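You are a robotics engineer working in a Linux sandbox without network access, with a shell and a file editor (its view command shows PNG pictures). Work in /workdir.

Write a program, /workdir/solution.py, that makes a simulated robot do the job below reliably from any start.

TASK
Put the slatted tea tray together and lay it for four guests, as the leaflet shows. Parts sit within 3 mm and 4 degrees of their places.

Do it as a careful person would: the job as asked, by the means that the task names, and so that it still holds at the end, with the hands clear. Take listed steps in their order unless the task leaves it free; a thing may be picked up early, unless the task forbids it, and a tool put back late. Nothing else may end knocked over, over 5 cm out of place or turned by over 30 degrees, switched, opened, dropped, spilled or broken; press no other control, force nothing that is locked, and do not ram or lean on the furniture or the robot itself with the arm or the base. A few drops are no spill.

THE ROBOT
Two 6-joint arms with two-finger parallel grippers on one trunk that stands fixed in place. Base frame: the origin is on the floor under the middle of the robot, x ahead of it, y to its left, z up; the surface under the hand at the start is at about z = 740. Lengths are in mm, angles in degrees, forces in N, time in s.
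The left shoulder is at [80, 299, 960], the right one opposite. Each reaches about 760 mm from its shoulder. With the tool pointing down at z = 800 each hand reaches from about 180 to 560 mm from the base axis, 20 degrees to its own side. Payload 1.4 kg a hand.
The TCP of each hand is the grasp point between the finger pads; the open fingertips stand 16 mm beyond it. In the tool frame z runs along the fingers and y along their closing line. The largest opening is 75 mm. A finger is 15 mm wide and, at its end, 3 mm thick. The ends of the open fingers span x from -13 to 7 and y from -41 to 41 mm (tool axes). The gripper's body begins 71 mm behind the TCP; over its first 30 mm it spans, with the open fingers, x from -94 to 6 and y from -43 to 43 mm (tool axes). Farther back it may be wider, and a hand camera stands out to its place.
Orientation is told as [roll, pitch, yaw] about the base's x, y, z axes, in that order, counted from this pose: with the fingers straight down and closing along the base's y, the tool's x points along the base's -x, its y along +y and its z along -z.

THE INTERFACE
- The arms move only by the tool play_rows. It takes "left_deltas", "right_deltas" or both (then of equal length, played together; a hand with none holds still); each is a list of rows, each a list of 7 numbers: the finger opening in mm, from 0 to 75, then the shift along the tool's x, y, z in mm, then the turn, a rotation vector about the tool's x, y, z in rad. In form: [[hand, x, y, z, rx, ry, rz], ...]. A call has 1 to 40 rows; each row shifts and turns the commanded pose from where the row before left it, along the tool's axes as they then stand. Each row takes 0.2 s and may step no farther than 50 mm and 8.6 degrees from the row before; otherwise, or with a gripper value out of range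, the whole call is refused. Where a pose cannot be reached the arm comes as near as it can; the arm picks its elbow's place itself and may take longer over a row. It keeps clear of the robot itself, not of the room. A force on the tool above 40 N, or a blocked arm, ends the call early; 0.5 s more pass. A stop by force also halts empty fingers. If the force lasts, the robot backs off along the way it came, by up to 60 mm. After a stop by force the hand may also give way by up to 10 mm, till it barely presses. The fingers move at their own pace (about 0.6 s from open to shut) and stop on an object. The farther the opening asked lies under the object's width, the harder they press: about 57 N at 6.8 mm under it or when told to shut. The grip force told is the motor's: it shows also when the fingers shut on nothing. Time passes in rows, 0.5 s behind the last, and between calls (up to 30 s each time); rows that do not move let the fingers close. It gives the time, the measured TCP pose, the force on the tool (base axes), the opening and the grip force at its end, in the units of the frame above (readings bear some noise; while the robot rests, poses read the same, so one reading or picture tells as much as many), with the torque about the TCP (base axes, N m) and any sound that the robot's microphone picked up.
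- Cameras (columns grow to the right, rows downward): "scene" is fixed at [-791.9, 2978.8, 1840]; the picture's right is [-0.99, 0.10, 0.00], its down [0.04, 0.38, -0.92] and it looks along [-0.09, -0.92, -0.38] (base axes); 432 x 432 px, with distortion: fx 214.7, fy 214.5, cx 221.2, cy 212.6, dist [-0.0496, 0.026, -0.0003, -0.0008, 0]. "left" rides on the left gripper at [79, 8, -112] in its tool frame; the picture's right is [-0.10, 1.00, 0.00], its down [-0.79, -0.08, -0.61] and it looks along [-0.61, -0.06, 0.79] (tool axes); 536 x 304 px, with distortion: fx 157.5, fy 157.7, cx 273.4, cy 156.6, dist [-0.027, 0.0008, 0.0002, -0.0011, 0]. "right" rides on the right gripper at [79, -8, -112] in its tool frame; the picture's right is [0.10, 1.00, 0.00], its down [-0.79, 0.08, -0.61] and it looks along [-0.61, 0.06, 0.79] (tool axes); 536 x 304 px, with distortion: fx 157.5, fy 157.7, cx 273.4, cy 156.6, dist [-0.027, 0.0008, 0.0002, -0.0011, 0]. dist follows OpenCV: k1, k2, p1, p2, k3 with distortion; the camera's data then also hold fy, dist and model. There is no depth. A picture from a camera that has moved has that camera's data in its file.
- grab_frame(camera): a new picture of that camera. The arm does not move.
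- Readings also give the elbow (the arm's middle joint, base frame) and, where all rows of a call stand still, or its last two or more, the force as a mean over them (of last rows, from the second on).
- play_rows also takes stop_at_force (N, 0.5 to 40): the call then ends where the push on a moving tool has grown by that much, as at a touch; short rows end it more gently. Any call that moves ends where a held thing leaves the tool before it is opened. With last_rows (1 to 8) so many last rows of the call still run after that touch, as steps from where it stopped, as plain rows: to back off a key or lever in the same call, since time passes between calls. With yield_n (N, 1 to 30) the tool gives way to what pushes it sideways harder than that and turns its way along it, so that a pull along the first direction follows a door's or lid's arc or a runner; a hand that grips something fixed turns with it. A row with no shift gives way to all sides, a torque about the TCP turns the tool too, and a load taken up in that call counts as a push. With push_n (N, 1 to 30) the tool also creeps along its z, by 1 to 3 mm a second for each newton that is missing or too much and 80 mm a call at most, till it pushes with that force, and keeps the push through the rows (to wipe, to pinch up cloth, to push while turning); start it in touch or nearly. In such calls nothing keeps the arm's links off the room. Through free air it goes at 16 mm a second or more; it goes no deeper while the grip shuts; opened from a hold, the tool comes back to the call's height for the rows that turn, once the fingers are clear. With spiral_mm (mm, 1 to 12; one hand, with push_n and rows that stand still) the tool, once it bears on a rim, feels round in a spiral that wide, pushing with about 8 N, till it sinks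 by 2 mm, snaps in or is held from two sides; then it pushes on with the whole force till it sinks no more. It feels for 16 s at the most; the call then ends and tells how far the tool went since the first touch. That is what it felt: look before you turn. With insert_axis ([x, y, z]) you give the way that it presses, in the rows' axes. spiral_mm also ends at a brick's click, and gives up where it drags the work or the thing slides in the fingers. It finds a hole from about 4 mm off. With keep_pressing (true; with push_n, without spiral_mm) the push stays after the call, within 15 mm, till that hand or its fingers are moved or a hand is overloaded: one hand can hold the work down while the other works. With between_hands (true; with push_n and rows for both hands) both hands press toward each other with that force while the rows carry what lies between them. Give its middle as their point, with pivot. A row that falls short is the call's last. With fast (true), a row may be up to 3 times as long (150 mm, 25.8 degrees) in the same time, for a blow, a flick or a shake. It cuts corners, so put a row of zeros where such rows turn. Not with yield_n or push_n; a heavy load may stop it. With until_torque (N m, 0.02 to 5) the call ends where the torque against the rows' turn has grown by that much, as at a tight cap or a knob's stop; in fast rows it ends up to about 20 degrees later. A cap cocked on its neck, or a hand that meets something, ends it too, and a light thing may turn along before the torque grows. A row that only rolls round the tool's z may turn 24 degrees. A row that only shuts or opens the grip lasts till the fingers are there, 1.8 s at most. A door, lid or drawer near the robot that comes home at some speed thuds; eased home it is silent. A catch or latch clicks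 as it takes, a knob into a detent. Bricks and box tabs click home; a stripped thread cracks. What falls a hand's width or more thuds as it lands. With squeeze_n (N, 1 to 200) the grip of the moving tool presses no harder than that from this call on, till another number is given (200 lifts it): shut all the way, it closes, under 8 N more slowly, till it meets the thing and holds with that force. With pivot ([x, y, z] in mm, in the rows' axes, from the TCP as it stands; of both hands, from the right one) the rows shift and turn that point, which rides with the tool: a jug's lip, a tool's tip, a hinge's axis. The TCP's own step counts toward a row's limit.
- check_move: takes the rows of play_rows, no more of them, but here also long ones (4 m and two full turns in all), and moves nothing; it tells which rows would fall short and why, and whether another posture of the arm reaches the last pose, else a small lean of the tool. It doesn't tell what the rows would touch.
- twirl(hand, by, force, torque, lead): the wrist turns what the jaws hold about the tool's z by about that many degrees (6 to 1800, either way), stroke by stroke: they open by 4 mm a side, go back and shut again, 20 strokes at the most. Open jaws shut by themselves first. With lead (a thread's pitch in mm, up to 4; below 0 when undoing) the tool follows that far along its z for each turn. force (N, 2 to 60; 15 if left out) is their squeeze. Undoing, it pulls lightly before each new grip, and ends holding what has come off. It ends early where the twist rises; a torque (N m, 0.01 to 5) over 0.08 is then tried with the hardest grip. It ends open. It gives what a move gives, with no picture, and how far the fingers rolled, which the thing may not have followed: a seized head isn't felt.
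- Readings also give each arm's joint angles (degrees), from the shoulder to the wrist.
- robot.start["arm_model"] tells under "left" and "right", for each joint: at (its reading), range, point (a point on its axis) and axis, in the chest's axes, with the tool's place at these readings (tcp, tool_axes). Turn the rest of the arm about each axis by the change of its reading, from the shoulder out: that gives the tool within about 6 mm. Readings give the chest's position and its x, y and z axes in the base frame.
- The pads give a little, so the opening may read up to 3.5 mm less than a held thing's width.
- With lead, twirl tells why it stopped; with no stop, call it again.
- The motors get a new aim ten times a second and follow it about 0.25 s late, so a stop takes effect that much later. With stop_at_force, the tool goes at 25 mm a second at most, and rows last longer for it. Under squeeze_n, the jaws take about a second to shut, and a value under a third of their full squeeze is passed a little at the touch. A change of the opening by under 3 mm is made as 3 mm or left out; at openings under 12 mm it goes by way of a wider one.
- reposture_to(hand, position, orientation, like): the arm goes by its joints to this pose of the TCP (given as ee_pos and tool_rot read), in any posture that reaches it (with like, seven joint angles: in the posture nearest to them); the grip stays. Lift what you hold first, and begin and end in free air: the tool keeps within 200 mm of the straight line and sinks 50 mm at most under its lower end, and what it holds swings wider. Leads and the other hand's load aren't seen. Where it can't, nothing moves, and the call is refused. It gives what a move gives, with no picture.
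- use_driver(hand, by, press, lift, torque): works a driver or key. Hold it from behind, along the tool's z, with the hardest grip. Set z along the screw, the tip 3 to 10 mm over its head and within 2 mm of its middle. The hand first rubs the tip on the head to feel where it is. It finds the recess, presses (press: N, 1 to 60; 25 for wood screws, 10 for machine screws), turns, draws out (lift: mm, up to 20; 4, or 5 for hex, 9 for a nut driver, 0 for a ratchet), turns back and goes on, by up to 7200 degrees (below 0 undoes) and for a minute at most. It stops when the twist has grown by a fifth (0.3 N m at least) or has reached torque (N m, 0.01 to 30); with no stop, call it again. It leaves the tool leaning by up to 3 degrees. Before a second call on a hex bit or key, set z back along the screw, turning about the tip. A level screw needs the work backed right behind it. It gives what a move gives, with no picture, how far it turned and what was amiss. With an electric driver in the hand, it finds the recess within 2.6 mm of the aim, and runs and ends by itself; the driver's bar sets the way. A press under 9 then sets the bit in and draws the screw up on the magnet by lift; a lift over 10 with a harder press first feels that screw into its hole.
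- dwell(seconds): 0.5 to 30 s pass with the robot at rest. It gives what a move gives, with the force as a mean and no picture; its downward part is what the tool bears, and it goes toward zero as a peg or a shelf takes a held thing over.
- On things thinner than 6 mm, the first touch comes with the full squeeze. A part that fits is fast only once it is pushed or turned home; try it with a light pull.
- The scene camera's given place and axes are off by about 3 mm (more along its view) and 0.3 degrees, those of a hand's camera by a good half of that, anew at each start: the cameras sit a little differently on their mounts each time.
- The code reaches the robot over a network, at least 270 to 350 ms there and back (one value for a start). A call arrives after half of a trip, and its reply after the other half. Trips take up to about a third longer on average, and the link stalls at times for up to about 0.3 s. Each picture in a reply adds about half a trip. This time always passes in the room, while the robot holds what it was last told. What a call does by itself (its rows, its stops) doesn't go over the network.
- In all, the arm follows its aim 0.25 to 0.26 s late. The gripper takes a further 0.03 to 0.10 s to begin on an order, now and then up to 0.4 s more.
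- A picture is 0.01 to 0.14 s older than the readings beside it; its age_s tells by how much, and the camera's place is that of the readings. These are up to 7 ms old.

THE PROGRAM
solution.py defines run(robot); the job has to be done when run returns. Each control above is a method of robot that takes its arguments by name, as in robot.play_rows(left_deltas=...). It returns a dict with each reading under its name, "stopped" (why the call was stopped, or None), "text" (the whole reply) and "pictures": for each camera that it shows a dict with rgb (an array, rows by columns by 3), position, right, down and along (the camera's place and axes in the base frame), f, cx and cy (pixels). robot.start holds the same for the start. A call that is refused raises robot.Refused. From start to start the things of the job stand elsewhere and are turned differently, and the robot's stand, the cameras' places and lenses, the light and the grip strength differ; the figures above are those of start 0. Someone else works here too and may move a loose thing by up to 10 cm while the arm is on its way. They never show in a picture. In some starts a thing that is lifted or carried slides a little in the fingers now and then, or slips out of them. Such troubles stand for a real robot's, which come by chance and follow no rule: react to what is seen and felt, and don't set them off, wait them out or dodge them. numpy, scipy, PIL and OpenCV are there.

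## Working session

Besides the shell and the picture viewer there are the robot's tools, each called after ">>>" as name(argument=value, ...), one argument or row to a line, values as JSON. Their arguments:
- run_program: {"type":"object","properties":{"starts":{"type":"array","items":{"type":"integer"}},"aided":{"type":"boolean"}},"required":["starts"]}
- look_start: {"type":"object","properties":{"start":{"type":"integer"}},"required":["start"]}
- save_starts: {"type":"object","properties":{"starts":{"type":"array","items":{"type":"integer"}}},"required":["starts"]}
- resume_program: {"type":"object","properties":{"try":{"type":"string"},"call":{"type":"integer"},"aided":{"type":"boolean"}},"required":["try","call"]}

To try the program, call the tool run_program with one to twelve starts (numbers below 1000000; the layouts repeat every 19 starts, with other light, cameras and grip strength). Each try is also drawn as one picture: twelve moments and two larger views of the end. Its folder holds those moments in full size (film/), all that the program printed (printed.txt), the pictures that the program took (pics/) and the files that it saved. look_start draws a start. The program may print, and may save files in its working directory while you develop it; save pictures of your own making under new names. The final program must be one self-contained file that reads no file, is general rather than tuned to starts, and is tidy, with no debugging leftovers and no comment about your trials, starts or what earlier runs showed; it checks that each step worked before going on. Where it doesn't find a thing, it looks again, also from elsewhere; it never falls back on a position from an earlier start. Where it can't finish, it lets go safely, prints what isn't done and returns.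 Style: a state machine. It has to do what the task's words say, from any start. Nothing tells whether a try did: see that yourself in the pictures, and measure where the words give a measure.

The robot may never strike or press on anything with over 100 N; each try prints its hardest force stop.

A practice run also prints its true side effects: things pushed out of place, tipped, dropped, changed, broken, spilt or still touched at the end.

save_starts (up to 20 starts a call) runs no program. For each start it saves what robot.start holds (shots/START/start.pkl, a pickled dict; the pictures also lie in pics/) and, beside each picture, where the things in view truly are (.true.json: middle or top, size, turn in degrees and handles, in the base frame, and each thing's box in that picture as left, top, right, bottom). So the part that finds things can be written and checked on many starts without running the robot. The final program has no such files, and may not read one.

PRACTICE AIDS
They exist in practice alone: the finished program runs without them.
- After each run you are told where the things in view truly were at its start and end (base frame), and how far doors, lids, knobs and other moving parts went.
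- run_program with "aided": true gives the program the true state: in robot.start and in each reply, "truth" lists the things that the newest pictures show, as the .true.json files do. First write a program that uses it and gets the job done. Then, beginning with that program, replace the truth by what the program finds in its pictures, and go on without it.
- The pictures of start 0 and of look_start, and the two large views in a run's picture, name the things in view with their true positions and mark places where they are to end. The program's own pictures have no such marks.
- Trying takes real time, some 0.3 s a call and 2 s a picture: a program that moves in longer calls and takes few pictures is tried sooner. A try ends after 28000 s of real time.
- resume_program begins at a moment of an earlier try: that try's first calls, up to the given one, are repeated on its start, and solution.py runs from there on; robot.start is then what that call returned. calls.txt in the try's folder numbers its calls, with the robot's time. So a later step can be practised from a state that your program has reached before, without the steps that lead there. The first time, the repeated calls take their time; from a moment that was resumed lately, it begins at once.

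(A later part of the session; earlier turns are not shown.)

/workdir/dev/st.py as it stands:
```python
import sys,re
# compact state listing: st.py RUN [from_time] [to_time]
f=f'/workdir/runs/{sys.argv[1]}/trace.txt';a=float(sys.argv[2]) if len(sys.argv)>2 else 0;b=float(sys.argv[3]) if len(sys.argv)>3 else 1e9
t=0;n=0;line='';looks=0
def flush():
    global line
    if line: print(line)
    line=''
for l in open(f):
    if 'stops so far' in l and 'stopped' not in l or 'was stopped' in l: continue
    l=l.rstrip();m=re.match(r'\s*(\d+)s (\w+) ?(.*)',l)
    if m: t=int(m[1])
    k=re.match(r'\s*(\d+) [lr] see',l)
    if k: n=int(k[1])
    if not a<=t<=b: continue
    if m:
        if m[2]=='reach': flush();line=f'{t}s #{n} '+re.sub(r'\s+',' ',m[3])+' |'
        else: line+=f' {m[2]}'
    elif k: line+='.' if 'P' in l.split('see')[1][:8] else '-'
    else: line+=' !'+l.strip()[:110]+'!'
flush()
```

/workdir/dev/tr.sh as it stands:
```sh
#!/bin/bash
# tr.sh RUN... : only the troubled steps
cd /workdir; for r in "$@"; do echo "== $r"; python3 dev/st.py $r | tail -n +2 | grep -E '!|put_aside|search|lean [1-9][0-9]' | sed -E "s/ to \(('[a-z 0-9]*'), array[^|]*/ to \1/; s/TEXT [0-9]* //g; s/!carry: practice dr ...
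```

>>> run_program(
  starts=[5,16,6,7,9,10,12,15,18,0],
  aided=true,
)

```text
start 5: the program ran to its end; ended at 1054 s after 649 calls; force stops 0; side effects: none; picture: runs/026_start5/film.png
truly, at the start (base frame, mm): drip pan middle [382.0, 601.0, 752.0], turned 0.0 degrees; slat middle [260.0, 108.0, 746.0], turned 15.0 degrees; slat middle [344.0, 53.0, 746.0], turned 169.0 degrees; slat middle [408.0, 20.0, 746.0], turned -179.0 degrees; slat middle [471.0, 106.0, 746.0], turned -1.0 degrees; slat middle [525.0, 91.0, 746.0], turned 1.0 degrees; slat middle [615.0, 12.0, 746.0], turned -25.0 degrees; clay teapot middle [388.0, 793.0, 768.0], turned -15.0 degrees; clay teapot lid middle [285.0, 768.0, 754.0], turned -4.0 degrees; tea pitcher middle [486.0, -49.0, 773.0], turned 67.0 degrees; tea sieve middle [427.0, -156.0, 753.0], turned -174.0 degrees; tasting cup middle [596.0, 521.0, 756.0], turned 88.0 degrees; tasting cup middle [535.0, 404.0, 756.0], turned -154.0 degrees; tasting cup middle [537.0, 309.0, 756.0], turned -78.0 degrees; tasting cup middle [600.0, 232.0, 756.0], turned -113.0 degrees; tea tray frame middle [370.0, 350.0, 764.0], turned -90.0 degrees
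truly, at the end (base frame, mm): drip pan middle [369.0, 352.0, 760.0], turned 90.0 degrees; slat middle [371.0, 451.0, 782.0], turned 90.0 degrees; slat middle [370.0, 411.0, 782.0], turned -90.0 degrees; slat middle [371.0, 332.0, 782.0], turned -90.0 degrees; slat middle [369.0, 371.0, 782.0], turned 90.0 degrees; slat middle [370.0, 292.0, 782.0], turned 90.0 degrees; slat middle [371.0, 252.0, 782.0], turned -90.0 degrees; clay teapot middle [406.0, 411.0, 816.0], turned -89.0 degrees; clay teapot lid middle [406.0, 412.0, 851.0], turned 118.0 degrees; tea pitcher middle [406.0, 291.0, 821.0], turned 89.0 degrees; tea sieve middle [406.0, 291.0, 853.0], turned -162.0 degrees; tasting cup middle [323.0, 258.0, 804.0], turned 138.0 degrees; tasting cup middle [323.0, 443.0, 804.0], turned 158.0 degrees; tasting cup middle [322.0, 382.0, 804.0], turned -57.0 degrees; tasting cup middle [322.0, 321.0, 804.0], turned -122.0 degrees; tea tray frame middle [370.0, 351.0, 764.0], turned -90.0 degrees
SUMMARY drops ['pitcher', 'sieve', 'slat 6']
SUMMARY troubles 3 states 152 [] undone []

start 16: the program ran to its end; ended at 798 s after 462 calls; force stops 0; side effects: none; picture: runs/026_start16/film.png
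truly, at the start (base frame, mm): drip pan middle [337.0, 627.0, 752.0], turned -7.0 degrees; slat middle [228.0, 112.0, 746.0], turned -3.0 degrees; slat middle [294.0, 61.0, 746.0], turned 2.0 degrees; slat middle [355.0, 107.0, 746.0], turned 3.0 degrees; slat middle [410.0, 99.0, 746.0], turned -4.0 degrees; slat middle [471.0, 72.0, 746.0], turned -1.0 degrees; slat middle [532.0, 169.0, 746.0], turned 177.0 degrees; clay teapot middle [359.0, 851.0, 768.0], turned -50.0 degrees; clay teapot lid middle [188.0, 767.0, 754.0], turned -11.0 degrees; tea pitcher middle [310.0, -147.0, 773.0], turned 0.0 degrees; tea sieve middle [405.0, -98.0, 753.0], turned 130.0 degrees; tasting cup middle [475.0, 479.0, 756.0], turned -73.0 degrees; tasting cup middle [545.0, 401.0, 756.0], turned -13.0 degrees; tasting cup middle [526.0, 314.0, 756.0], turned 112.0 degrees; tasting cup middle [629.0, 109.0, 756.0], turned 33.0 degrees; tea tray frame middle [320.0, 350.0, 764.0], turned -90.0 degrees
truly, at the end (base frame, mm): clay teapot middle [384.0, 787.0, 768.0], turned -130.0 degrees; clay teapot lid middle [188.0, 767.0, 754.0], turned -11.0 degrees; tea pitcher middle [354.0, 289.0, 821.0], turned 90.0 degrees; tea tray frame middle [320.0, 350.0, 764.0], turned -90.0 degrees; jasmine middle [375.0, -690.0, 758.0], turned -65.0 degrees; oolong middle [305.0, -775.0, 758.0], turned -90.0 degrees; tea brick middle [455.0, -785.0, 751.0], turned -15.0 degrees
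SUMMARY drops ['sieve', 'slat 6', 'teapot']
SUMMARY troubles 2 states 97 [('teapot', 0), ('sieve', 0), ('lid', 0), ('cup 1', 0), ('cup 2', 0), ('cup 3', 0), ('cup 4', 0)] undone ['teapot', 'sieve', 'lid', 'cup 1', 'cup 2', 'cup 3', 'cup 4']

start 6: the program ran to its end; ended at 1381 s after 873 calls; force stops 0; side effects: none; picture: runs/026_start6/film.png
truly, at the start (base frame, mm): drip pan middle [395.0, 590.0, 752.0], turned 0.0 degrees; slat middle [277.0, 79.0, 746.0], turned -3.0 degrees; slat middle [341.0, 114.0, 746.0], turned 1.0 degrees; slat middle [401.0, 67.0, 746.0], turned -6.0 degrees; slat middle [476.0, 74.0, 746.0], turned 1.0 degrees; slat middle [525.0, 91.0, 746.0], turned 1.0 degrees; slat middle [646.0, 15.0, 746.0], turned -72.0 degrees; clay teapot middle [434.0, 774.0, 768.0], turned -100.0 degrees; clay teapot lid middle [254.0, 714.0, 754.0], turned -74.0 degrees; tea pitcher middle [471.0, -95.0, 773.0], turned -11.0 degrees; tea sieve middle [315.0, -127.0, 753.0], turned 99.0 degrees; tasting cup middle [573.0, 544.0, 756.0], turned 125.0 degrees; tasting cup middle [600.0, 293.0, 756.0], turned 84.0 degrees; tasting cup middle [521.0, 334.0, 756.0], turned 154.0 degrees; tasting cup middle [594.0, 206.0, 756.0], turned 125.0 degrees; tea tray frame middle [370.0, 350.0, 764.0], turned -90.0 degrees
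truly, at the end (base frame, mm): drip pan middle [369.0, 351.0, 760.0], turned 90.0 degrees; slat middle [370.0, 450.0, 782.0], turned 90.0 degrees; slat middle [370.0, 410.0, 782.0], turned 90.0 degrees; slat middle [370.0, 371.0, 782.0], turned 90.0 degrees; slat middle [370.0, 330.0, 782.0], turned 90.0 degrees; slat middle [371.0, 291.0, 782.0], turned 90.0 degrees; slat middle [371.0, 251.0, 782.0], turned -90.0 degrees; clay teapot middle [405.0, 408.0, 816.0], turned -90.0 degrees; clay teapot lid middle [405.0, 409.0, 851.0], turned -101.0 degrees; tea pitcher middle [407.0, 289.0, 821.0], turned 92.0 degrees; tea sieve middle [408.0, 288.0, 853.0], turned 141.0 degrees; tasting cup middle [323.0, 258.0, 804.0], turned 176.0 degrees; tasting cup middle [323.0, 320.0, 804.0], turned 35.0 degrees; tasting cup middle [323.0, 443.0, 804.0], turned -105.0 degrees; tasting cup middle [323.0, 381.0, 804.0], turned -46.0 degrees; tea tray frame middle [370.0, 350.0, 764.0], turned -90.0 degrees
SUMMARY drops ['cup 2', 'pitcher', 'sieve']
SUMMARY troubles 3 states 209 [('teapot', 2), ('lid', 2), ('cup 4', 2)] undone []

start 7: the program ran to its end; ended at 1673 s after 1032 calls; force stops 0; side effects: none; picture: runs/026_start7/film.png
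truly, at the start (base frame, mm): drip pan middle [377.0, 614.0, 752.0], turned -16.0 degrees; slat middle [285.0, 77.0, 746.0], turned 1.0 degrees; slat middle [357.0, 78.0, 746.0], turned 0.0 degrees; slat middle [409.0, 61.0, 746.0], turned 4.0 degrees; slat middle [472.0, 103.0, 746.0], turned 3.0 degrees; slat middle [531.0, 122.0, 746.0], turned -1.0 degrees; slat middle [659.0, 32.0, 746.0], turned 67.0 degrees; clay teapot middle [458.0, 823.0, 768.0], turned 138.0 degrees; clay teapot lid middle [295.0, 817.0, 754.0], turned -4.0 degrees; tea pitcher middle [476.0, -135.0, 773.0], turned 58.0 degrees; tea sieve middle [323.0, -75.0, 753.0], turned 21.0 degrees; tasting cup middle [497.0, 470.0, 756.0], turned -91.0 degrees; tasting cup middle [562.0, 380.0, 756.0], turned 155.0 degrees; tasting cup middle [564.0, 551.0, 756.0], turned 150.0 degrees; tea tray frame middle [370.0, 350.0, 764.0], turned -90.0 degrees
truly, at the end (base frame, mm): drip pan middle [369.0, 351.0, 760.0], turned 90.0 degrees; slat middle [370.0, 450.0, 782.0], turned 90.0 degrees; slat middle [370.0, 370.0, 782.0], turned 90.0 degrees; slat middle [370.0, 330.0, 782.0], turned 90.0 degrees; slat middle [371.0, 410.0, 782.0], turned 90.0 degrees; slat middle [369.0, 291.0, 782.0], turned 90.0 degrees; slat middle [371.0, 251.0, 782.0], turned 90.0 degrees; clay teapot middle [406.0, 409.0, 816.0], turned -90.0 degrees; clay teapot lid middle [407.0, 411.0, 851.0], turned -24.0 degrees; tea pitcher middle [404.0, 289.0, 821.0], turned 92.0 degrees; tea sieve middle [404.0, 289.0, 853.0], turned 168.0 degrees; tasting cup middle [324.0, 318.0, 804.0], turned 19.0 degrees; tasting cup middle [323.0, 444.0, 804.0], turned -116.0 degrees; tasting cup middle [324.0, 256.0, 804.0], turned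 101.0 degrees; tasting cup middle [324.0, 381.0, 804.0], turned -60.0 degrees; tea tray frame middle [370.0, 350.0, 764.0], turned -90.0 degrees
SUMMARY drops ['cup 4', 'drip pan', 'sieve']
SUMMARY troubles 5 states 182 [] undone []

start 9: the program ran to its end; ended at 1732 s after 1153 calls; force stops 0; side effects: none; picture: runs/026_start9/film.png
truly, at the start (base frame, mm): drip pan middle [416.0, 614.0, 752.0], turned -5.0 degrees; slat middle [332.0, 116.0, 746.0], turned -9.0 degrees; slat middle [394.0, 86.0, 746.0], turned 1.0 degrees; slat middle [449.0, 118.0, 746.0], turned -4.0 degrees; slat middle [512.0, 88.0, 746.0], turned 5.0 degrees; slat middle [571.0, 105.0, 746.0], turned -2.0 degrees; slat middle [654.0, 59.0, 746.0], turned -10.0 degrees; clay teapot middle [535.0, 779.0, 768.0], turned 47.0 degrees; clay teapot lid middle [369.0, 786.0, 754.0], turned 151.0 degrees; tea pitcher middle [382.0, -199.0, 773.0], turned -89.0 degrees; tea sieve middle [354.0, -56.0, 753.0], turned 117.0 degrees; tasting cup middle [618.0, 531.0, 756.0], turned 151.0 degrees; tasting cup middle [556.0, 438.0, 756.0], turned -106.0 degrees; tasting cup middle [665.0, 318.0, 756.0], turned -96.0 degrees; tasting cup middle [590.0, 350.0, 756.0], turned -89.0 degrees; tea tray frame middle [420.0, 350.0, 764.0], turned -90.0 degrees
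truly, at the end (base frame, mm): drip pan middle [419.0, 350.0, 760.0], turned 90.0 degrees; slat middle [420.0, 450.0, 782.0], turned 90.0 degrees; slat middle [421.0, 371.0, 782.0], turned 90.0 degrees; slat middle [419.0, 411.0, 782.0], turned 90.0 degrees; slat middle [419.0, 331.0, 782.0], turned 90.0 degrees; slat middle [420.0, 291.0, 782.0], turned -90.0 degrees; slat middle [420.0, 251.0, 782.0], turned -90.0 degrees; clay teapot middle [455.0, 408.0, 816.0], turned -90.0 degrees; clay teapot lid middle [456.0, 408.0, 851.0], turned -61.0 degrees; tea pitcher middle [456.0, 289.0, 821.0], turned 90.0 degrees; tea sieve middle [455.0, 289.0, 853.0], turned -163.0 degrees; tasting cup middle [374.0, 257.0, 804.0], turned -170.0 degrees; tasting cup middle [373.0, 381.0, 804.0], turned -37.0 degrees; tasting cup middle [374.0, 319.0, 804.0], turned -137.0 degrees; tasting cup middle [373.0, 444.0, 804.0], turned 21.0 degrees; tea tray frame middle [420.0, 350.0, 764.0], turned -90.0 degrees
SUMMARY drops ['lid', 'pitcher', 'teapot']
SUMMARY troubles 3 states 219 [('slat 6', 2), ('cup 3', 2), ('cup 4', 2)] undone []

start 10: the program ran to its end; ended at 2057 s after 1232 calls; force stops 0; side effects: none; picture: runs/026_start10/film.png
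truly, at the start (base frame, mm): drip pan middle [309.0, 593.0, 752.0], turned 0.0 degrees; slat middle [209.0, 95.0, 746.0], turned 1.0 degrees; slat middle [301.0, 73.0, 746.0], turned -5.0 degrees; slat middle [365.0, 78.0, 746.0], turned -178.0 degrees; slat middle [415.0, 99.0, 746.0], turned 0.0 degrees; slat middle [485.0, 68.0, 746.0], turned -3.0 degrees; slat middle [635.0, 34.0, 746.0], turned 47.0 degrees; clay teapot middle [459.0, 770.0, 768.0], turned 161.0 degrees; clay teapot lid middle [258.0, 765.0, 754.0], turned 132.0 degrees; tea pitcher middle [271.0, -118.0, 773.0], turned 70.0 degrees; tea sieve middle [396.0, -80.0, 753.0], turned -72.0 degrees; tasting cup middle [539.0, 538.0, 756.0], turned -109.0 degrees; tasting cup middle [529.0, 421.0, 756.0], turned -55.0 degrees; tasting cup middle [451.0, 331.0, 756.0], turned -94.0 degrees; tasting cup middle [528.0, 318.0, 756.0], turned 116.0 degrees; tea tray frame middle [320.0, 350.0, 764.0], turned -90.0 degrees
truly, at the end (base frame, mm): jasmine middle [375.0, -690.0, 758.0], turned -65.0 degrees; oolong middle [305.0, -775.0, 758.0], turned -90.0 degrees; tea brick middle [455.0, -785.0, 751.0], turned -15.0 degrees
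SUMMARY drops ['cup 2', 'lid', 'pitcher']
SUMMARY troubles 3 states 208 [('sieve', 2)] undone ['pitcher']

start 12: the program ran to its end; ended at 1089 s after 672 calls; force stops 0; side effects: none; picture: runs/026_start12/film.png
truly, at the start (base frame, mm): drip pan middle [322.0, 605.0, 752.0], turned -3.0 degrees; slat middle [223.0, 81.0, 746.0], turned -2.0 degrees; slat middle [289.0, 61.0, 746.0], turned -5.0 degrees; slat middle [359.0, 77.0, 746.0], turned -6.0 degrees; slat middle [416.0, 115.0, 746.0], turned -2.0 degrees; slat middle [475.0, 91.0, 746.0], turned 1.0 degrees; slat middle [621.0, 97.0, 746.0], turned -77.0 degrees; clay teapot middle [407.0, 774.0, 768.0], turned 155.0 degrees; clay teapot lid middle [300.0, 735.0, 754.0], turned -104.0 degrees; tea pitcher middle [342.0, -135.0, 773.0], turned 150.0 degrees; tea sieve middle [599.0, -5.0, 753.0], turned 88.0 degrees; tasting cup middle [551.0, 534.0, 756.0], turned 33.0 degrees; tasting cup middle [464.0, 448.0, 756.0], turned -72.0 degrees; tasting cup middle [475.0, 298.0, 756.0], turned 150.0 degrees; tea tray frame middle [320.0, 350.0, 764.0], turned -90.0 degrees
truly, at the end (base frame, mm): drip pan middle [319.0, 352.0, 760.0], turned 90.0 degrees; slat middle [320.0, 291.0, 782.0], turned 90.0 degrees; slat middle [319.0, 451.0, 782.0], turned 90.0 degrees; slat middle [319.0, 411.0, 782.0], turned 90.0 degrees; slat middle [319.0, 371.0, 782.0], turned 90.0 degrees; slat middle [320.0, 331.0, 782.0], turned 90.0 degrees; slat middle [319.0, 251.0, 782.0], turned 90.0 degrees; clay teapot middle [354.0, 410.0, 816.0], turned -90.0 degrees; clay teapot lid middle [355.0, 412.0, 851.0], turned 137.0 degrees; tea pitcher middle [356.0, 291.0, 821.0], turned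 91.0 degrees; tea sieve middle [356.0, 291.0, 853.0], turned 37.0 degrees; tasting cup middle [273.0, 257.0, 804.0], turned 171.0 degrees; tasting cup middle [273.0, 444.0, 804.0], turned 10.0 degrees; tasting cup middle [273.0, 382.0, 804.0], turned 45.0 degrees; tasting cup middle [272.0, 321.0, 804.0], turned -161.0 degrees; tea tray frame middle [320.0, 351.0, 764.0], turned -90.0 degrees
SUMMARY drops ['cup 2', 'lid', 'slat 6']
SUMMARY troubles 3 states 158 [] undone []

start 15: the program ran to its end; ended at 1299 s after 822 calls; force stops 0; side effects: none; picture: runs/026_start15/film.png
truly, at the start (base frame, mm): drip pan middle [373.0, 626.0, 752.0], turned -3.0 degrees; slat middle [286.0, 114.0, 746.0], turned 8.0 degrees; slat middle [352.0, 89.0, 746.0], turned 0.0 degrees; slat middle [412.0, 102.0, 746.0], turned -3.0 degrees; slat middle [470.0, 107.0, 746.0], turned 5.0 degrees; slat middle [526.0, 82.0, 746.0], turned 3.0 degrees; slat middle [662.0, 7.0, 746.0], turned -128.0 degrees; clay teapot middle [376.0, 779.0, 768.0], turned -42.0 degrees; clay teapot lid middle [633.0, 619.0, 754.0], turned 2.0 degrees; tea pitcher middle [503.0, -83.0, 773.0], turned 50.0 degrees; tea sieve middle [305.0, -74.0, 753.0], turned -69.0 degrees; tasting cup middle [578.0, 542.0, 756.0], turned -98.0 degrees; tasting cup middle [502.0, 392.0, 756.0], turned -90.0 degrees; tasting cup middle [587.0, 470.0, 756.0], turned 4.0 degrees; tasting cup middle [578.0, 384.0, 756.0], turned 115.0 degrees; tea tray frame middle [370.0, 350.0, 764.0], turned -90.0 degrees
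truly, at the end (base frame, mm): drip pan middle [370.0, 351.0, 760.0], turned 90.0 degrees; slat middle [371.0, 449.0, 782.0], turned 90.0 degrees; slat middle [370.0, 409.0, 782.0], turned 90.0 degrees; slat middle [370.0, 369.0, 782.0], turned 90.0 degrees; slat middle [370.0, 329.0, 782.0], turned 90.0 degrees; slat middle [371.0, 290.0, 782.0], turned 90.0 degrees; slat middle [371.0, 250.0, 782.0], turned -90.0 degrees; clay teapot middle [406.0, 410.0, 816.0], turned -90.0 degrees; clay teapot lid middle [406.0, 411.0, 851.0], turned -71.0 degrees; tea pitcher middle [404.0, 288.0, 821.0], turned 89.0 degrees; tea sieve middle [404.0, 288.0, 853.0], turned -77.0 degrees; tasting cup middle [322.0, 256.0, 804.0], turned -47.0 degrees; tasting cup middle [322.0, 444.0, 804.0], turned -119.0 degrees; tasting cup middle [323.0, 320.0, 804.0], turned -84.0 degrees; tasting cup middle [323.0, 381.0, 804.0], turned 146.0 degrees; tea tray frame middle [370.0, 350.0, 764.0], turned -90.0 degrees
SUMMARY drops ['drip pan', 'pitcher', 'slat 6']
SUMMARY troubles 3 states 185 [('pitcher', 2), ('cup 3', 2)] undone []

start 18: the program ran to its end; ended at 1670 s after 1087 calls; force stops 0; side effects: none; picture: runs/026_start18/film.png
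truly, at the start (base frame, mm): drip pan middle [438.0, 601.0, 752.0], turned 178.0 degrees; slat middle [316.0, 18.0, 746.0], turned 4.0 degrees; slat middle [387.0, 71.0, 746.0], turned -2.0 degrees; slat middle [451.0, 67.0, 746.0], turned 12.0 degrees; slat middle [521.0, 86.0, 746.0], turned -1.0 degrees; slat middle [601.0, 156.0, 746.0], turned -2.0 degrees; slat middle [681.0, 2.0, 746.0], turned -20.0 degrees; clay teapot middle [432.0, 872.0, 768.0], turned 176.0 degrees; clay teapot lid middle [401.0, 767.0, 754.0], turned 119.0 degrees; tea pitcher middle [373.0, -137.0, 773.0], turned -28.0 degrees; tea sieve middle [495.0, -146.0, 753.0], turned -13.0 degrees; tasting cup middle [671.0, 670.0, 756.0], turned -177.0 degrees; tasting cup middle [571.0, 397.0, 756.0], turned -86.0 degrees; tasting cup middle [555.0, 290.0, 756.0], turned 78.0 degrees; tasting cup middle [573.0, 472.0, 756.0], turned 21.0 degrees; tea tray frame middle [420.0, 350.0, 764.0], turned -90.0 degrees
truly, at the end (base frame, mm): drip pan middle [420.0, 348.0, 760.0], turned -90.0 degrees; slat middle [421.0, 449.0, 782.0], turned 90.0 degrees; slat middle [419.0, 409.0, 782.0], turned 90.0 degrees; slat middle [419.0, 370.0, 782.0], turned 90.0 degrees; slat middle [420.0, 330.0, 782.0], turned 90.0 degrees; slat middle [421.0, 290.0, 782.0], turned -90.0 degrees; slat middle [419.0, 250.0, 782.0], turned -90.0 degrees; clay teapot middle [454.0, 409.0, 816.0], turned -90.0 degrees; clay teapot lid middle [453.0, 410.0, 851.0], turned 120.0 degrees; tea pitcher middle [454.0, 288.0, 821.0], turned 92.0 degrees; tea sieve middle [454.0, 289.0, 853.0], turned 110.0 degrees; tasting cup middle [373.0, 258.0, 804.0], turned -136.0 degrees; tasting cup middle [373.0, 442.0,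 804.0], turned -159.0 degrees; tasting cup middle [373.0, 382.0, 804.0], turned 55.0 degrees; tasting cup middle [372.0, 319.0, 804.0], turned 52.0 degrees; tea tray frame middle [420.0, 350.0, 764.0], turned -90.0 degrees
SUMMARY drops ['cup 1', 'cup 4', 'sieve']
SUMMARY troubles 6 states 208 [('cup 4', 2)] undone []

start 0: the program ran to its end; ended at 2278 s after 1332 calls; force stops 0; side effects: none; picture: runs/026_start0/film.png
truly, at the start (base frame, mm): drip pan middle [419.0, 589.0, 752.0], turned 2.0 degrees; slat middle [314.0, 63.0, 746.0], turned 3.0 degrees; slat middle [388.0, 90.0, 746.0], turned -7.0 degrees; slat middle [459.0, 75.0, 746.0], turned -7.0 degrees; slat middle [515.0, 99.0, 746.0], turned 0.0 degrees; slat middle [571.0, 60.0, 746.0], turned -4.0 degrees; slat middle [737.0, 167.0, 746.0], turned 94.0 degrees; clay teapot middle [436.0, 734.0, 768.0], turned -87.0 degrees; clay teapot lid middle [361.0, 767.0, 754.0], turned -117.0 degrees; tea pitcher middle [465.0, -101.0, 773.0], turned 40.0 degrees; tea sieve middle [374.0, -110.0, 753.0], turned -77.0 degrees; tasting cup middle [554.0, 397.0, 756.0], turned 27.0 degrees; tasting cup middle [596.0, 541.0, 756.0], turned -177.0 degrees; tasting cup middle [591.0, 239.0, 756.0], turned 106.0 degrees; tea tray frame middle [420.0, 350.0, 764.0], turned -90.0 degrees; jasmine middle [475.0, -690.0, 758.0], turned -65.0 degrees
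truly, at the end (base frame, mm): clay teapot middle [456.0, 408.0, 816.0], turned -90.0 degrees; tea pitcher middle [454.0, 290.0, 821.0], turned 91.0 degrees; tea tray frame middle [420.0, 350.0, 764.0], turned -90.0 degrees; jasmine middle [475.0, -690.0, 758.0], turned -65.0 degrees; oolong middle [405.0, -775.0, 758.0], turned -90.0 degrees
SUMMARY drops ['cup 1', 'slat 6', 'teapot']
SUMMARY troubles 3 states 212 [('pitcher', 2), ('sieve', 2)] undone ['sieve']
```

```bash
cd /workdir && dev/tr.sh 026_start16 026_start10 026_start0
```

```text
== 026_start16
399s #263 slat 6 right fam 1 at [219. 111 740. ] lean 1 tilt 1 to 'table'|. grasp... carry. !DROP slat 6 from [242 104 775] lean 1!  recover search-----
549s #353 teapot left fam 0 at [362 847 740] lean 0 tilt 50 to 'table'|. grasp...... carry. !DROP teapot from [352 804 788] lean 25!  recover search----- !no way to take the teapot to its place! search----- !no way to take the teapot to its place! search----- !no way to take the teapot to its place! search----- !no way to take t
== 026_start10
428s #279 slat 6 right fam 1 at [203 98 739] lean 0 tilt 0 to 'table'|. grasp...... carry. put_aside carry.. set_aside.. check..
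519s #340 pitcher left fam 0 at [ 268 -112 740] lean 0 tilt 0 to 'pitcher'|. grasp.... carry. !DROP pitcher from [386  80 828. ] lean 34!  recover search-----
950s #614 lid left fam 0 at [240 768 739] lean 0 tilt 0 to 'lid'|. grasp....... carry. !DROP lid from [323 710 834] lean 42!  recover search-----
1018s #655 lid left fam 6 at [302 693 764] lean 130 tilt 49 to None |. grasp.--. carry. put_aside carry.. set_aside.. search-----
1164s #747 cup 2 left fam 0 at [441. 338 739] lean 0 tilt 0 to 'cup 2'|. grasp.. carry. !DROP cup 2 from [388 377 921. ] lean 35!   recover search-----
1305s #833 cup 4 left fam 0 at [526 547 739] lean 1 tilt 1 to 'cup 4'|. grasp.... carry.. set_down... check.. inspect.. search.............------- search----------------.----- search....-...--------.----- search----------....-------- search........-------------- search---------------------- search----------...--------- search---
== 026_start0
433s #282 slat 6 left fam 0 at [723 163. 739] lean 0 tilt 38 to 'table'|. grasp.... carry- !DROP slat 6 from [569 127 796] lean 1!  recover search-----
653s #425 teapot left fam 0 at [426 735 740] lean 0 tilt 30 to 'teapot'|. grasp... carry. !the held thing left the tool! recover search-----
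921s #607 cup 1 left fam 0 at [542 396 739] lean 0 tilt 10 to 'cup 1'|. grasp.. carry. !DROP cup 1 from [504 396 910] lean 41!  recover search-----
1359s #867 sieve left fam 0 at [453 136 740. ] lean 0 tilt 0 to 'sieve'|. grasp.... carry.. set_down...... check.. search.....--------------- search-------------------------------- search-------------------------------- search---------.------------ search---------------------- search---------------------- search-----------------
```

```bash
cd /workdir; cat src/g_job.py
```

```text
# --------------------------------------------------------------------------------------------------------------- job

PATIENCE = 450


class Goal:
    """A place that the leaflet gives for a part, in the axes of what it sits on. From `entry` above it the way down is
    narrow, and `play` is how closely the part has to be lined up there."""

    def __init__(self, name, shape, base, place, entry, play):
        self.name, self.shape, self.base, self.place, self.entry, self.play = name, shape, base, place, entry, play
        self.gap = 2.5 if shape is SLAT and base else 4.5
        self.part, self.tries, self.done = None, 0, False

    @property
    def pose(self):
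        return self.place if self.base is None else self.base.pose @ self.place

    def misses(self, part):
        """How far a part is off sideways, in height, in turn and in lean."""
        off = inverse(self.pose) @ part.pose
        return length(off[:2, 3]), off[2, 3], abs(wrap(heading(off), self.shape.period)) if self.shape.period else 0.0, lean(off)

    def is_met_by(self, part, allowance=0.0):
        if part.lost:
            return False
        aside, above, turned, leaning = self.misses(part)
        within = min(2.7, (2.5 if self.entry > 10 else 1.8) + 0.2 * self.tries + allowance)
        return aside < within and turned < within + 0.7 and abs(above) < 3 and leaning < 4


def on_table(shape, spot):
    return Goal("table", shape, None, spot, 8, 3.0)


def leaflet_steps(world):
    frame, top = world.frame, FRAME.height
    (teapot,), (pitcher,) = world.of(TEAPOT), world.of(PITCHER)
    return [Goal("drip pan", PAN, frame, flat(0, 0, FRAME.floor), 19, 1.2),
            *[Goal(f"slat {i + 1}", SLAT, frame, flat(40 * i - 100, 0, FRAME.ledge_top), 16, 0.7) for i in range(6)],
            Goal("pitcher", PITCHER, frame, flat(60, 35, top, 180), 7, 0.9),
            Goal("teapot", TEAPOT, frame, flat(-60, 35, top), 7, 0.9),
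            Goal("sieve", SIEVE, pitcher, flat(0, 0, PITCHER.height - SIEVE.plug), 18, 0.9),
            Goal("lid", LID, teapot, flat(0, 0, TEAPOT.height - LID.plug), 13, 0.8),
            *[Goal(f"cup {i + 1}", CUP, frame, flat(62 * i - 93, -47, top), 7, 1.0) for i in range(4)]]


class Job:
    """The state machine: each state is a method that returns the next one."""

    def __init__(self, robot):
        self.robot, self.hands = robot, [Hand(robot, "left"), Hand(robot, "right")]
        self.world = World(self.hands)
        self.goals = leaflet_steps(self.world)
        self.hand, self.parked = self.hands[0], set()
        self.goal = self.stop = self.part = self.grips = self.grip = self.turn = None
        self.banned, self.searches = [], 0

    def run(self):
        state, patience = self.survey, PATIENCE
        while state and patience > -10:
            patience -= 1
            try:
                state = state() if patience else self.give_up
            except Trouble as trouble:
                print(f"{state.__name__}: {trouble}")
                state = self.recover if patience > 0 and state not in (self.give_up, self.finish) else self.give_up
                patience = patience if state == self.recover else min(patience, 0)
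        undone = [goal.name for goal in self.goals if not goal.done]
        print("Not done: " + ", ".join(undone) if undone else "The tray is laid.")

    # ---- states

    def survey(self):
        for hand in self.hands:
            hand.anchor(hand.q)
            self.world.look(hand, self.robot.start["pictures"][hand.side])
        for hand in self.hands:
            self.sweep(hand, 480, (-40, -5, 30, 65))
        for spin in (-70, 70) if not self.world.frame.lost else ():
            self.view(self.world.frame.pose[:3, 3], 270, spin)
        return self.choose

    def choose(self):
        """Take the first step that is not done, and the part for it that is easiest to get."""
        goal = next((goal for goal in self.goals if not goal.done), None)
        if goal is None:
            return self.inspect
        if goal is not self.goal:
            self.goal, self.banned, self.searches = goal, [], 0
        taken = [other.part for other in self.goals if other.done]
        parts = [part for part in self.world.of(goal.shape) if part not in taken and not part.lost]
        if goal.base.lost or not parts:
            return self.search
        for other, part in product(self.goals, parts):
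            if other.shape is goal.shape and not other.done and other.is_met_by(part):
                self.settle(other, part)
                return self.choose
        if goal.tries > 7:
            return self.give_up
        target = goal.pose
        plans = {part: Planner(self.world, part).plan(target, self.banned) for part in parts}
        self.part = min(plans, key=lambda part: plans[part].cost - 1000 * part.astray - 40 * (part is self.part))
        plan, load = plans[self.part], self.world.load_on(self.part)
        if load:
            self.part, plan = load, Planner(self.world, load).plan(load.pose, self.banned, direct=False)
        if plan.cost == np.inf:
            print(f"no way to take the {self.part.shape.name} to its place")
            self.part.misses += 1
            return self.search
        _, hand, self.grips, self.grip, spot = plan
        self.stop = None if spot is None else goal if spot is target else on_table(self.part.shape, spot)
        self.use(hand)
        return self.reach

    def search(self):
        """Look for what is missing: from all sides where it was last, as it may have fallen over, then all over the table."""
        self.searches += 1
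        if self.searches > 8:
            return self.give_up
        wanted = [part.shape for part in (self.goal, self.goal.base, self.part) if part]
        lost = [part for part in self.world.parts if part.lost and part.shape in wanted]
        for part, attempt in product(lost, range(2)):
            if part.lost and part.local is not None:
                pictures = self.circle(part, 36 * attempt + 13 * self.searches)
                self.world.locate(part, self.hand, pictures)
        for hand in self.hands:
            if not lost or any(part.lost for part in lost):
                pictures = self.sweep(hand, (620, 260, 430)[self.searches % 3], np.arange(-70, 95, 32) + 5 * self.searches)
                for part in lost:
                    if part.lost:
                        self.world.locate(part, hand, pictures)
        return self.choose

    def reach(self):
        """Bring the open hand over the part and make sure that the part is still there."""
        hand, part, grips = self.hand, self.part, self.grips
        planner, planned = Planner(self.world, part), part.pose
        hand.opening = planner.pick_opening(grips)
        expected = planner.pick_costs(hand, grips, part.resting, hand.opening)[self.grip]
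        self.banned.append((hand, grips, self.grip))
        hand.follow(Planner(self.world).route(hand, raised(self.grasp_pose(), self.entry() + 40)))
        for _ in range(2):
            self.world.check_heading(hand, self.world.look(hand), part)
            if part.in_view or part.lost or part.fallen:
                break
            hand.rise(25)
        else:
            part.misses += 1
        if part.lost or differ(part.shape, planned, part.pose, 15, 12):
            self.banned.pop()
            return self.choose
        costs = Planner(self.world, part).pick_costs(hand, grips, part.resting, hand.opening)
        if costs[self.grip] == np.inf or costs[self.grip] > expected + 30 and len(self.banned) < 3:
            return self.choose
        return self.grasp

    def grasp(self):
        hand, part, grips, world = self.hand, self.part, self.grips, self.world
        if not self.line_up(lambda: raised(self.grasp_pose(), self.entry()), 2.0, 4):
            raise Trouble(f"the {part.shape.name} is not where it was")
        self.line_up(self.grasp_pose, 1.5, 4)
        hand.fingers(0, squeeze_n=grips.squeeze)
        if not self.holds():
            raise Trouble(f"the fingers closed to {hand.width} mm on the {part.shape.name}")
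        self.banned.pop()
        for goal in self.goals:
            goal.done &= goal.part is not part
        world.attach(part, hand)
        part.misses = 0
        world.blur(part, (1, 1.5, 0.7, 1, 1, 1.5))
        give = difference(grips.approach[self.grip], grips.held[self.grip])
        options = [inverse(nudge(give * share)) @ part.local for share in (1, 0.66, 0.33, 0)]
        hand.rise(max(35, self.goal.entry + 15), 40)
        if length(give) > 1:
            part.local = options[0]
            world.find_in_hand(hand, hand.picture(), part, options)
            world.blur(part, LOOSE / 2)
        return self.carry

    def carry(self):
        """Bring the part over its next stop, unless it has come to sit so in the fingers that it cannot go there."""
        hand, part, stop = self.hand, self.part, self.stop
        self.world.look(hand)
        self.check_hold()
        if stop is None or stop.base and (stop.base.lost or lean(part.local @ self.grips.held[self.grip]) > 15):
            return self.put_aside
        planner, held = Planner(self.world, part), part.local
        self.turn = planner.turn_for(hand, stop.pose, self.grips.release)
        if self.turn is None:
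            return self.put_aside
        hand.follow(planner.route(hand, raised(self.place_pose(), stop.entry + (32 if part.shape is PAN else 18))), 110)
        self.world.blur(part, (1, 0.2, 1, 0.3, 1.5, 0.3))
        self.world.look(hand)
        self.check_hold()
        if stop.base and stop.base.lost or differ(part.shape, held, part.local, 12, 10):
            return self.carry
        return self.set_down if stop.base else self.set_aside

    def put_aside(self):
        """Find a spot on the table for a held part that cannot go to its place as it is held."""
        spot = Planner(self.world, self.part).spot_for(self.hand, self.grips.release)
        if spot is None:
            self.lay_down()
            return self.search
        self.stop = on_table(self.part.shape, spot)
        return self.carry

    def set_aside(self):
        """Lower the part onto the table; one that has to be let go leaning tips upright by itself."""
        hand = self.hand
        self.line_up(lambda: raised(self.place_pose(), self.stop.entry), self.stop.play, 3)
        self.check_hold()
        if not hand.held_up:
            hand.shift(raised(self.place_pose(), -3.5), 14, learn=False)
            self.world.look(hand)
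        if lean(self.stop.pose) < 3:
            return self.let_go
        self.world.drop(self.part)
        hand.fingers(self.grips.release)
        hand.shift(raised(hand.pose @ flat(0, 0, -25), 5), 20, learn=False)
        hand.rise(50)
        return self.search

    def set_down(self):
        """Line the part up just over its place and lower it, until it is seen to sit there."""
        hand, part, stop = self.hand, self.part, self.stop
        stop.tries += 1
        for attempt in range(5):
            steady = self.line_up(lambda: raised(self.place_pose(), stop.entry), stop.play, 6)
            self.check_hold()
            if hand.held_up:
                hand.rise(30, 30)
                break
            if not steady:
                raise Trouble(f"the {part.shape.name} or its place has shifted")
            hand.shift(raised(self.place_pose(), -3.5), 14, learn=False)
            self.world.look(hand)
            if stop.entry > 10 and stop.misses(part)[1] > stop.gap:
                self.feel_in()
            aside, above, turned, _ = stop.misses(part)
            if above < stop.gap and aside < max(stop.play, 1.3) + 0.15 * attempt + (stop.entry > 10) and turned < 1.5 + stop.play:
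                return self.let_go
            if attempt == 4 and aside < 4 and above < 12:
                return self.let_go
            hand.rise(stop.entry + 6, 30)
            self.world.look(hand)
        self.banned.append((hand, self.grips, self.grip))
        return self.put_aside

    def let_go(self):
        hand, part, stop = self.hand, self.part, self.stop
        sits = stop.misses(part)[1] < stop.gap and not hand.held_up
        self.world.attach(part, stop.base)
        self.world.blur(part, (0.8, 0.8, 1.5, 1.5, 1.5, 1) if sits else LOOSE)
        if stop.entry < 10 or sits and part.shape is not SLAT:
            self.world.seat(part, stop.place[2, 3] if stop.base else TABLE)
        hand.fingers(self.grips.release)
        hand.rise(self.grips.entry + 8, 30)
        return self.check

    def check(self):
        """Look at the part that was let go from two heights and, if that leaves a doubt, from the sides."""
        hand, part, stop = self.hand, self.part, self.stop
        hand.opening = WIDE_OPEN
        for height in (10, 35):
            hand.rise(height)
            self.world.check_heading(hand, self.world.look(hand), part)
        for spin in (40, -40):
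            if not part.in_view or stop.base and not stop.is_met_by(part):
                self.view(stop.pose[:3, 3], 190, spin)
        return self.choose

    def inspect(self):
        """Look the finished tray over, and go back to whatever has shifted."""
        for x in (-50, 50):
            self.view(apply(self.world.frame.pose, np.array([[x, 0, FRAME.height]]))[0], 220)
        for goal in self.goals:
            goal.done = goal.shape in (PAN, SLAT) or goal.is_met_by(goal.part, 0.5)
        return self.finish if all(goal.done for goal in self.goals) else self.choose

    def finish(self):
        for hand in self.hands:
            self.park(hand)

    def recover(self):
        """After trouble: carry on with a part that is still held, or else open the hand, back off and look again."""
        hand, part = self.hand, self.part
        carried = part and part.parent is hand
        if carried and self.holds():
            self.world.blur(part, LOOSE / 2)
            hand.back_off(20)
            return self.carry
        if carried:
            self.world.drop(part)
            self.searches = 0
        if hand.opening < WIDE_OPEN:
            hand.fingers(hand.opening or self.grips.opening)
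        hand.back_off(np.clip(TABLE + 200 - hand.pose[2, 3], 0, 70))
        hand.opening = WIDE_OPEN
        if carried:
            return self.search
        self.world.look(hand)
        if part and part.local is not None and part.astray and not part.in_view:
            part.misses += 1
        return self.choose

    def give_up(self):
        """Set down what is held, open the hand and move clear."""
        if self.part and self.part.parent is self.hand:
            self.lay_down()
        return self.finish

    # ---- what the states are made of

    def grasp_pose(self):
        return self.part.resting @ self.grips.approach[self.grip]

    def entry(self):
        return self.grips.entry + 22 * (10 < lean(self.part.pose) and isinstance(self.grips, Grips))

    def place_pose(self):
        return self.stop.pose @ self.turn @ inverse(self.part.local)

    def holds(self):
        return -6 < self.hand.width - self.grips.width < (12 if self.grips.least_cost else 3.5) and self.hand.width > 2

    def check_hold(self):
        if not self.holds():
            raise Trouble(f"the {self.part.shape.name} has left the fingers")

    def settle(self, goal, part):
        goal.part, goal.done, part.covered = part, True, part.shape is PAN
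        self.world.attach(part, goal.base)
        self.world.seat(part, goal.place[2, 3])

    def line_up(self, target, play, tries):
        """Move to a pose that the pictures keep correcting; each correction is made on a short way down from above,
        since the joints stick in very small steps. Returns whether the part stayed in its place."""
        hand, first, held_up = self.hand, target(), 0
        for attempt in range(tries):
            if attempt:
                hand.shift(raised(target(), 8), 40, learn=False)
            hand.shift(target(), 25 if attempt else 40)
            self.world.look(hand)
            held_up += hand.held_up
            if held_up > 1 or self.part.lost or length(target()[:3, 3] - first[:3, 3]) > 12:
                return False
            off = target() @ inverse(hand.pose)
            ends = apply(hand.pose, np.zeros((1, 3))) if self.part.parent is not hand else apply(self.part.pose, sole(self.part.shape))
            if length((apply(off, ends) - ends)[:, :2]).max() < play and abs((apply(off, ends) - ends)[:, 2].mean()) < 2:
                break
        return True

    def feel_in(self):
        """Slide a part that has caught on an edge round its place, bearing lightly on it, so that it drops in."""
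        hand, angle = self.hand, np.radians(np.arange(0, 720, 45))
        radius = 3.5 * np.sin(angle / 4) ** 0.5
        way = [flat(r * np.cos(a), r * np.sin(a), -5) @ self.place_pose() for r, a in zip(radius, angle)]
        hand.follow(hand.joints_for(np.array(way + [raised(self.place_pose(), -3)]))[0], 10, learn=False)
        self.world.blur(self.part, (0.7, 0.3, 0.7, 0.5, 2, 0.5))
        self.world.blur(self.stop.base, (1, 1, 0, 0, 0, 0.5))
        self.world.look(hand)

    def lay_down(self):
        """Lower the held part, as it is, onto whatever is under it, and let it go."""
        hand, part = self.hand, self.part
        gap = -Planner(self.world, part).depths(apply(part.pose, part.shape.surface), 0)[0]
        hand.shift(raised(hand.pose, -gap - 1), 25, learn=False)
        self.world.drop(part)
        hand.fingers(self.grips.release)
        hand.rise(self.grips.entry + 20, 30)

    def use(self, hand):
        """Make room for one arm by parking the other."""
        for other in self.hands:
            if other is not hand:
                self.park(other)
        self.hand = hand
        self.parked.discard(hand)

    def park(self, hand):
        if hand not in self.parked:
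            self.hand, hand.opening = hand, WIDE_OPEN
            hand.follow(Planner(self.world).route(hand, flat(205, 510 * hand.sign, 1000, 55 * hand.sign) @ pose(R=DOWN)), 200)
            self.parked.add(hand)

    def view(self, point, height, spin=0.0, hands=None, fallen=None):
        """Look at a point with the nearest hand that can."""
        planner = Planner(self.world)
        for hand in hands or sorted(self.hands, key=lambda hand: length(point - hand.shoulder)):
            tool = planner.viewpoint(hand, point, height, spin)
            if tool is not None:
                self.use(hand)
                hand.opening = WIDE_OPEN
                hand.follow(planner.route(hand, tool), 200)
                return self.world.look(hand, fallen=fallen)

    def circle(self, part, start):
        """Pictures from all round the place where a lost part is thought to be."""
        middle = part.middle
        views = [self.view(middle + turn(2, start + 72 * i) @ (75, 0, 0), 230, 20 * i - 40, fallen=part.shape) for i in range(5)]
        return list(filter(None, views))

    def sweep(self, hand, radius, bearings):
        """Pictures along an arc round a shoulder."""
        points = turn(2, hand.sign * np.array(bearings)) @ (radius, 0, TABLE - hand.shoulder[2]) + hand.shoulder
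        return list(filter(None, [self.view(point, 330, hands=[hand]) for point in points]))


def run(robot):
    Job(robot).run()
```

```bash
cd /workdir; dev/tr.sh 026_start16 026_start10 026_start0 | cut -c1-260 | tail -120
```

```text
== 026_start16
399s #263 slat 6 right fam 1 at [219. 111 740. ] lean 1 tilt 1 to 'table'|. grasp... carry. !DROP slat 6 from [242 104 775] lean 1!  recover search-----
549s #353 teapot left fam 0 at [362 847 740] lean 0 tilt 50 to 'table'|. grasp...... carry. !DROP teapot from [352 804 788] lean 25!  recover search----- !no way to take the teapot to its place! search----- !no way to take the teapot to its place! search----- 
== 026_start10
428s #279 slat 6 right fam 1 at [203 98 739] lean 0 tilt 0 to 'table'|. grasp...... carry. put_aside carry.. set_aside.. check..
519s #340 pitcher left fam 0 at [ 268 -112 740] lean 0 tilt 0 to 'pitcher'|. grasp.... carry. !DROP pitcher from [386  80 828. ] lean 34!  recover search-----
950s #614 lid left fam 0 at [240 768 739] lean 0 tilt 0 to 'lid'|. grasp....... carry. !DROP lid from [323 710 834] lean 42!  recover search-----
1018s #655 lid left fam 6 at [302 693 764] lean 130 tilt 49 to None |. grasp.--. carry. put_aside carry.. set_aside.. search-----
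1164s #747 cup 2 left fam 0 at [441. 338 739] lean 0 tilt 0 to 'cup 2'|. grasp.. carry. !DROP cup 2 from [388 377 921. ] lean 35!   recover search-----
1305s #833 cup 4 left fam 0 at [526 547 739] lean 1 tilt 1 to 'cup 4'|. grasp.... carry.. set_down... check.. inspect.. search.............------- search----------------.----- search....-...--------.----- search----------....-------- search........------------
== 026_start0
433s #282 slat 6 left fam 0 at [723 163. 739] lean 0 tilt 38 to 'table'|. grasp.... carry- !DROP slat 6 from [569 127 796] lean 1!  recover search-----
653s #425 teapot left fam 0 at [426 735 740] lean 0 tilt 30 to 'teapot'|. grasp... carry. !the held thing left the tool! recover search-----
921s #607 cup 1 left fam 0 at [542 396 739] lean 0 tilt 10 to 'cup 1'|. grasp.. carry. !DROP cup 1 from [504 396 910] lean 41!  recover search-----
1359s #867 sieve left fam 0 at [453 136 740. ] lean 0 tilt 0 to 'sieve'|. grasp.... carry.. set_down...... check.. search.....--------------- search-------------------------------- search-------------------------------- search---------.------------ search-----
```

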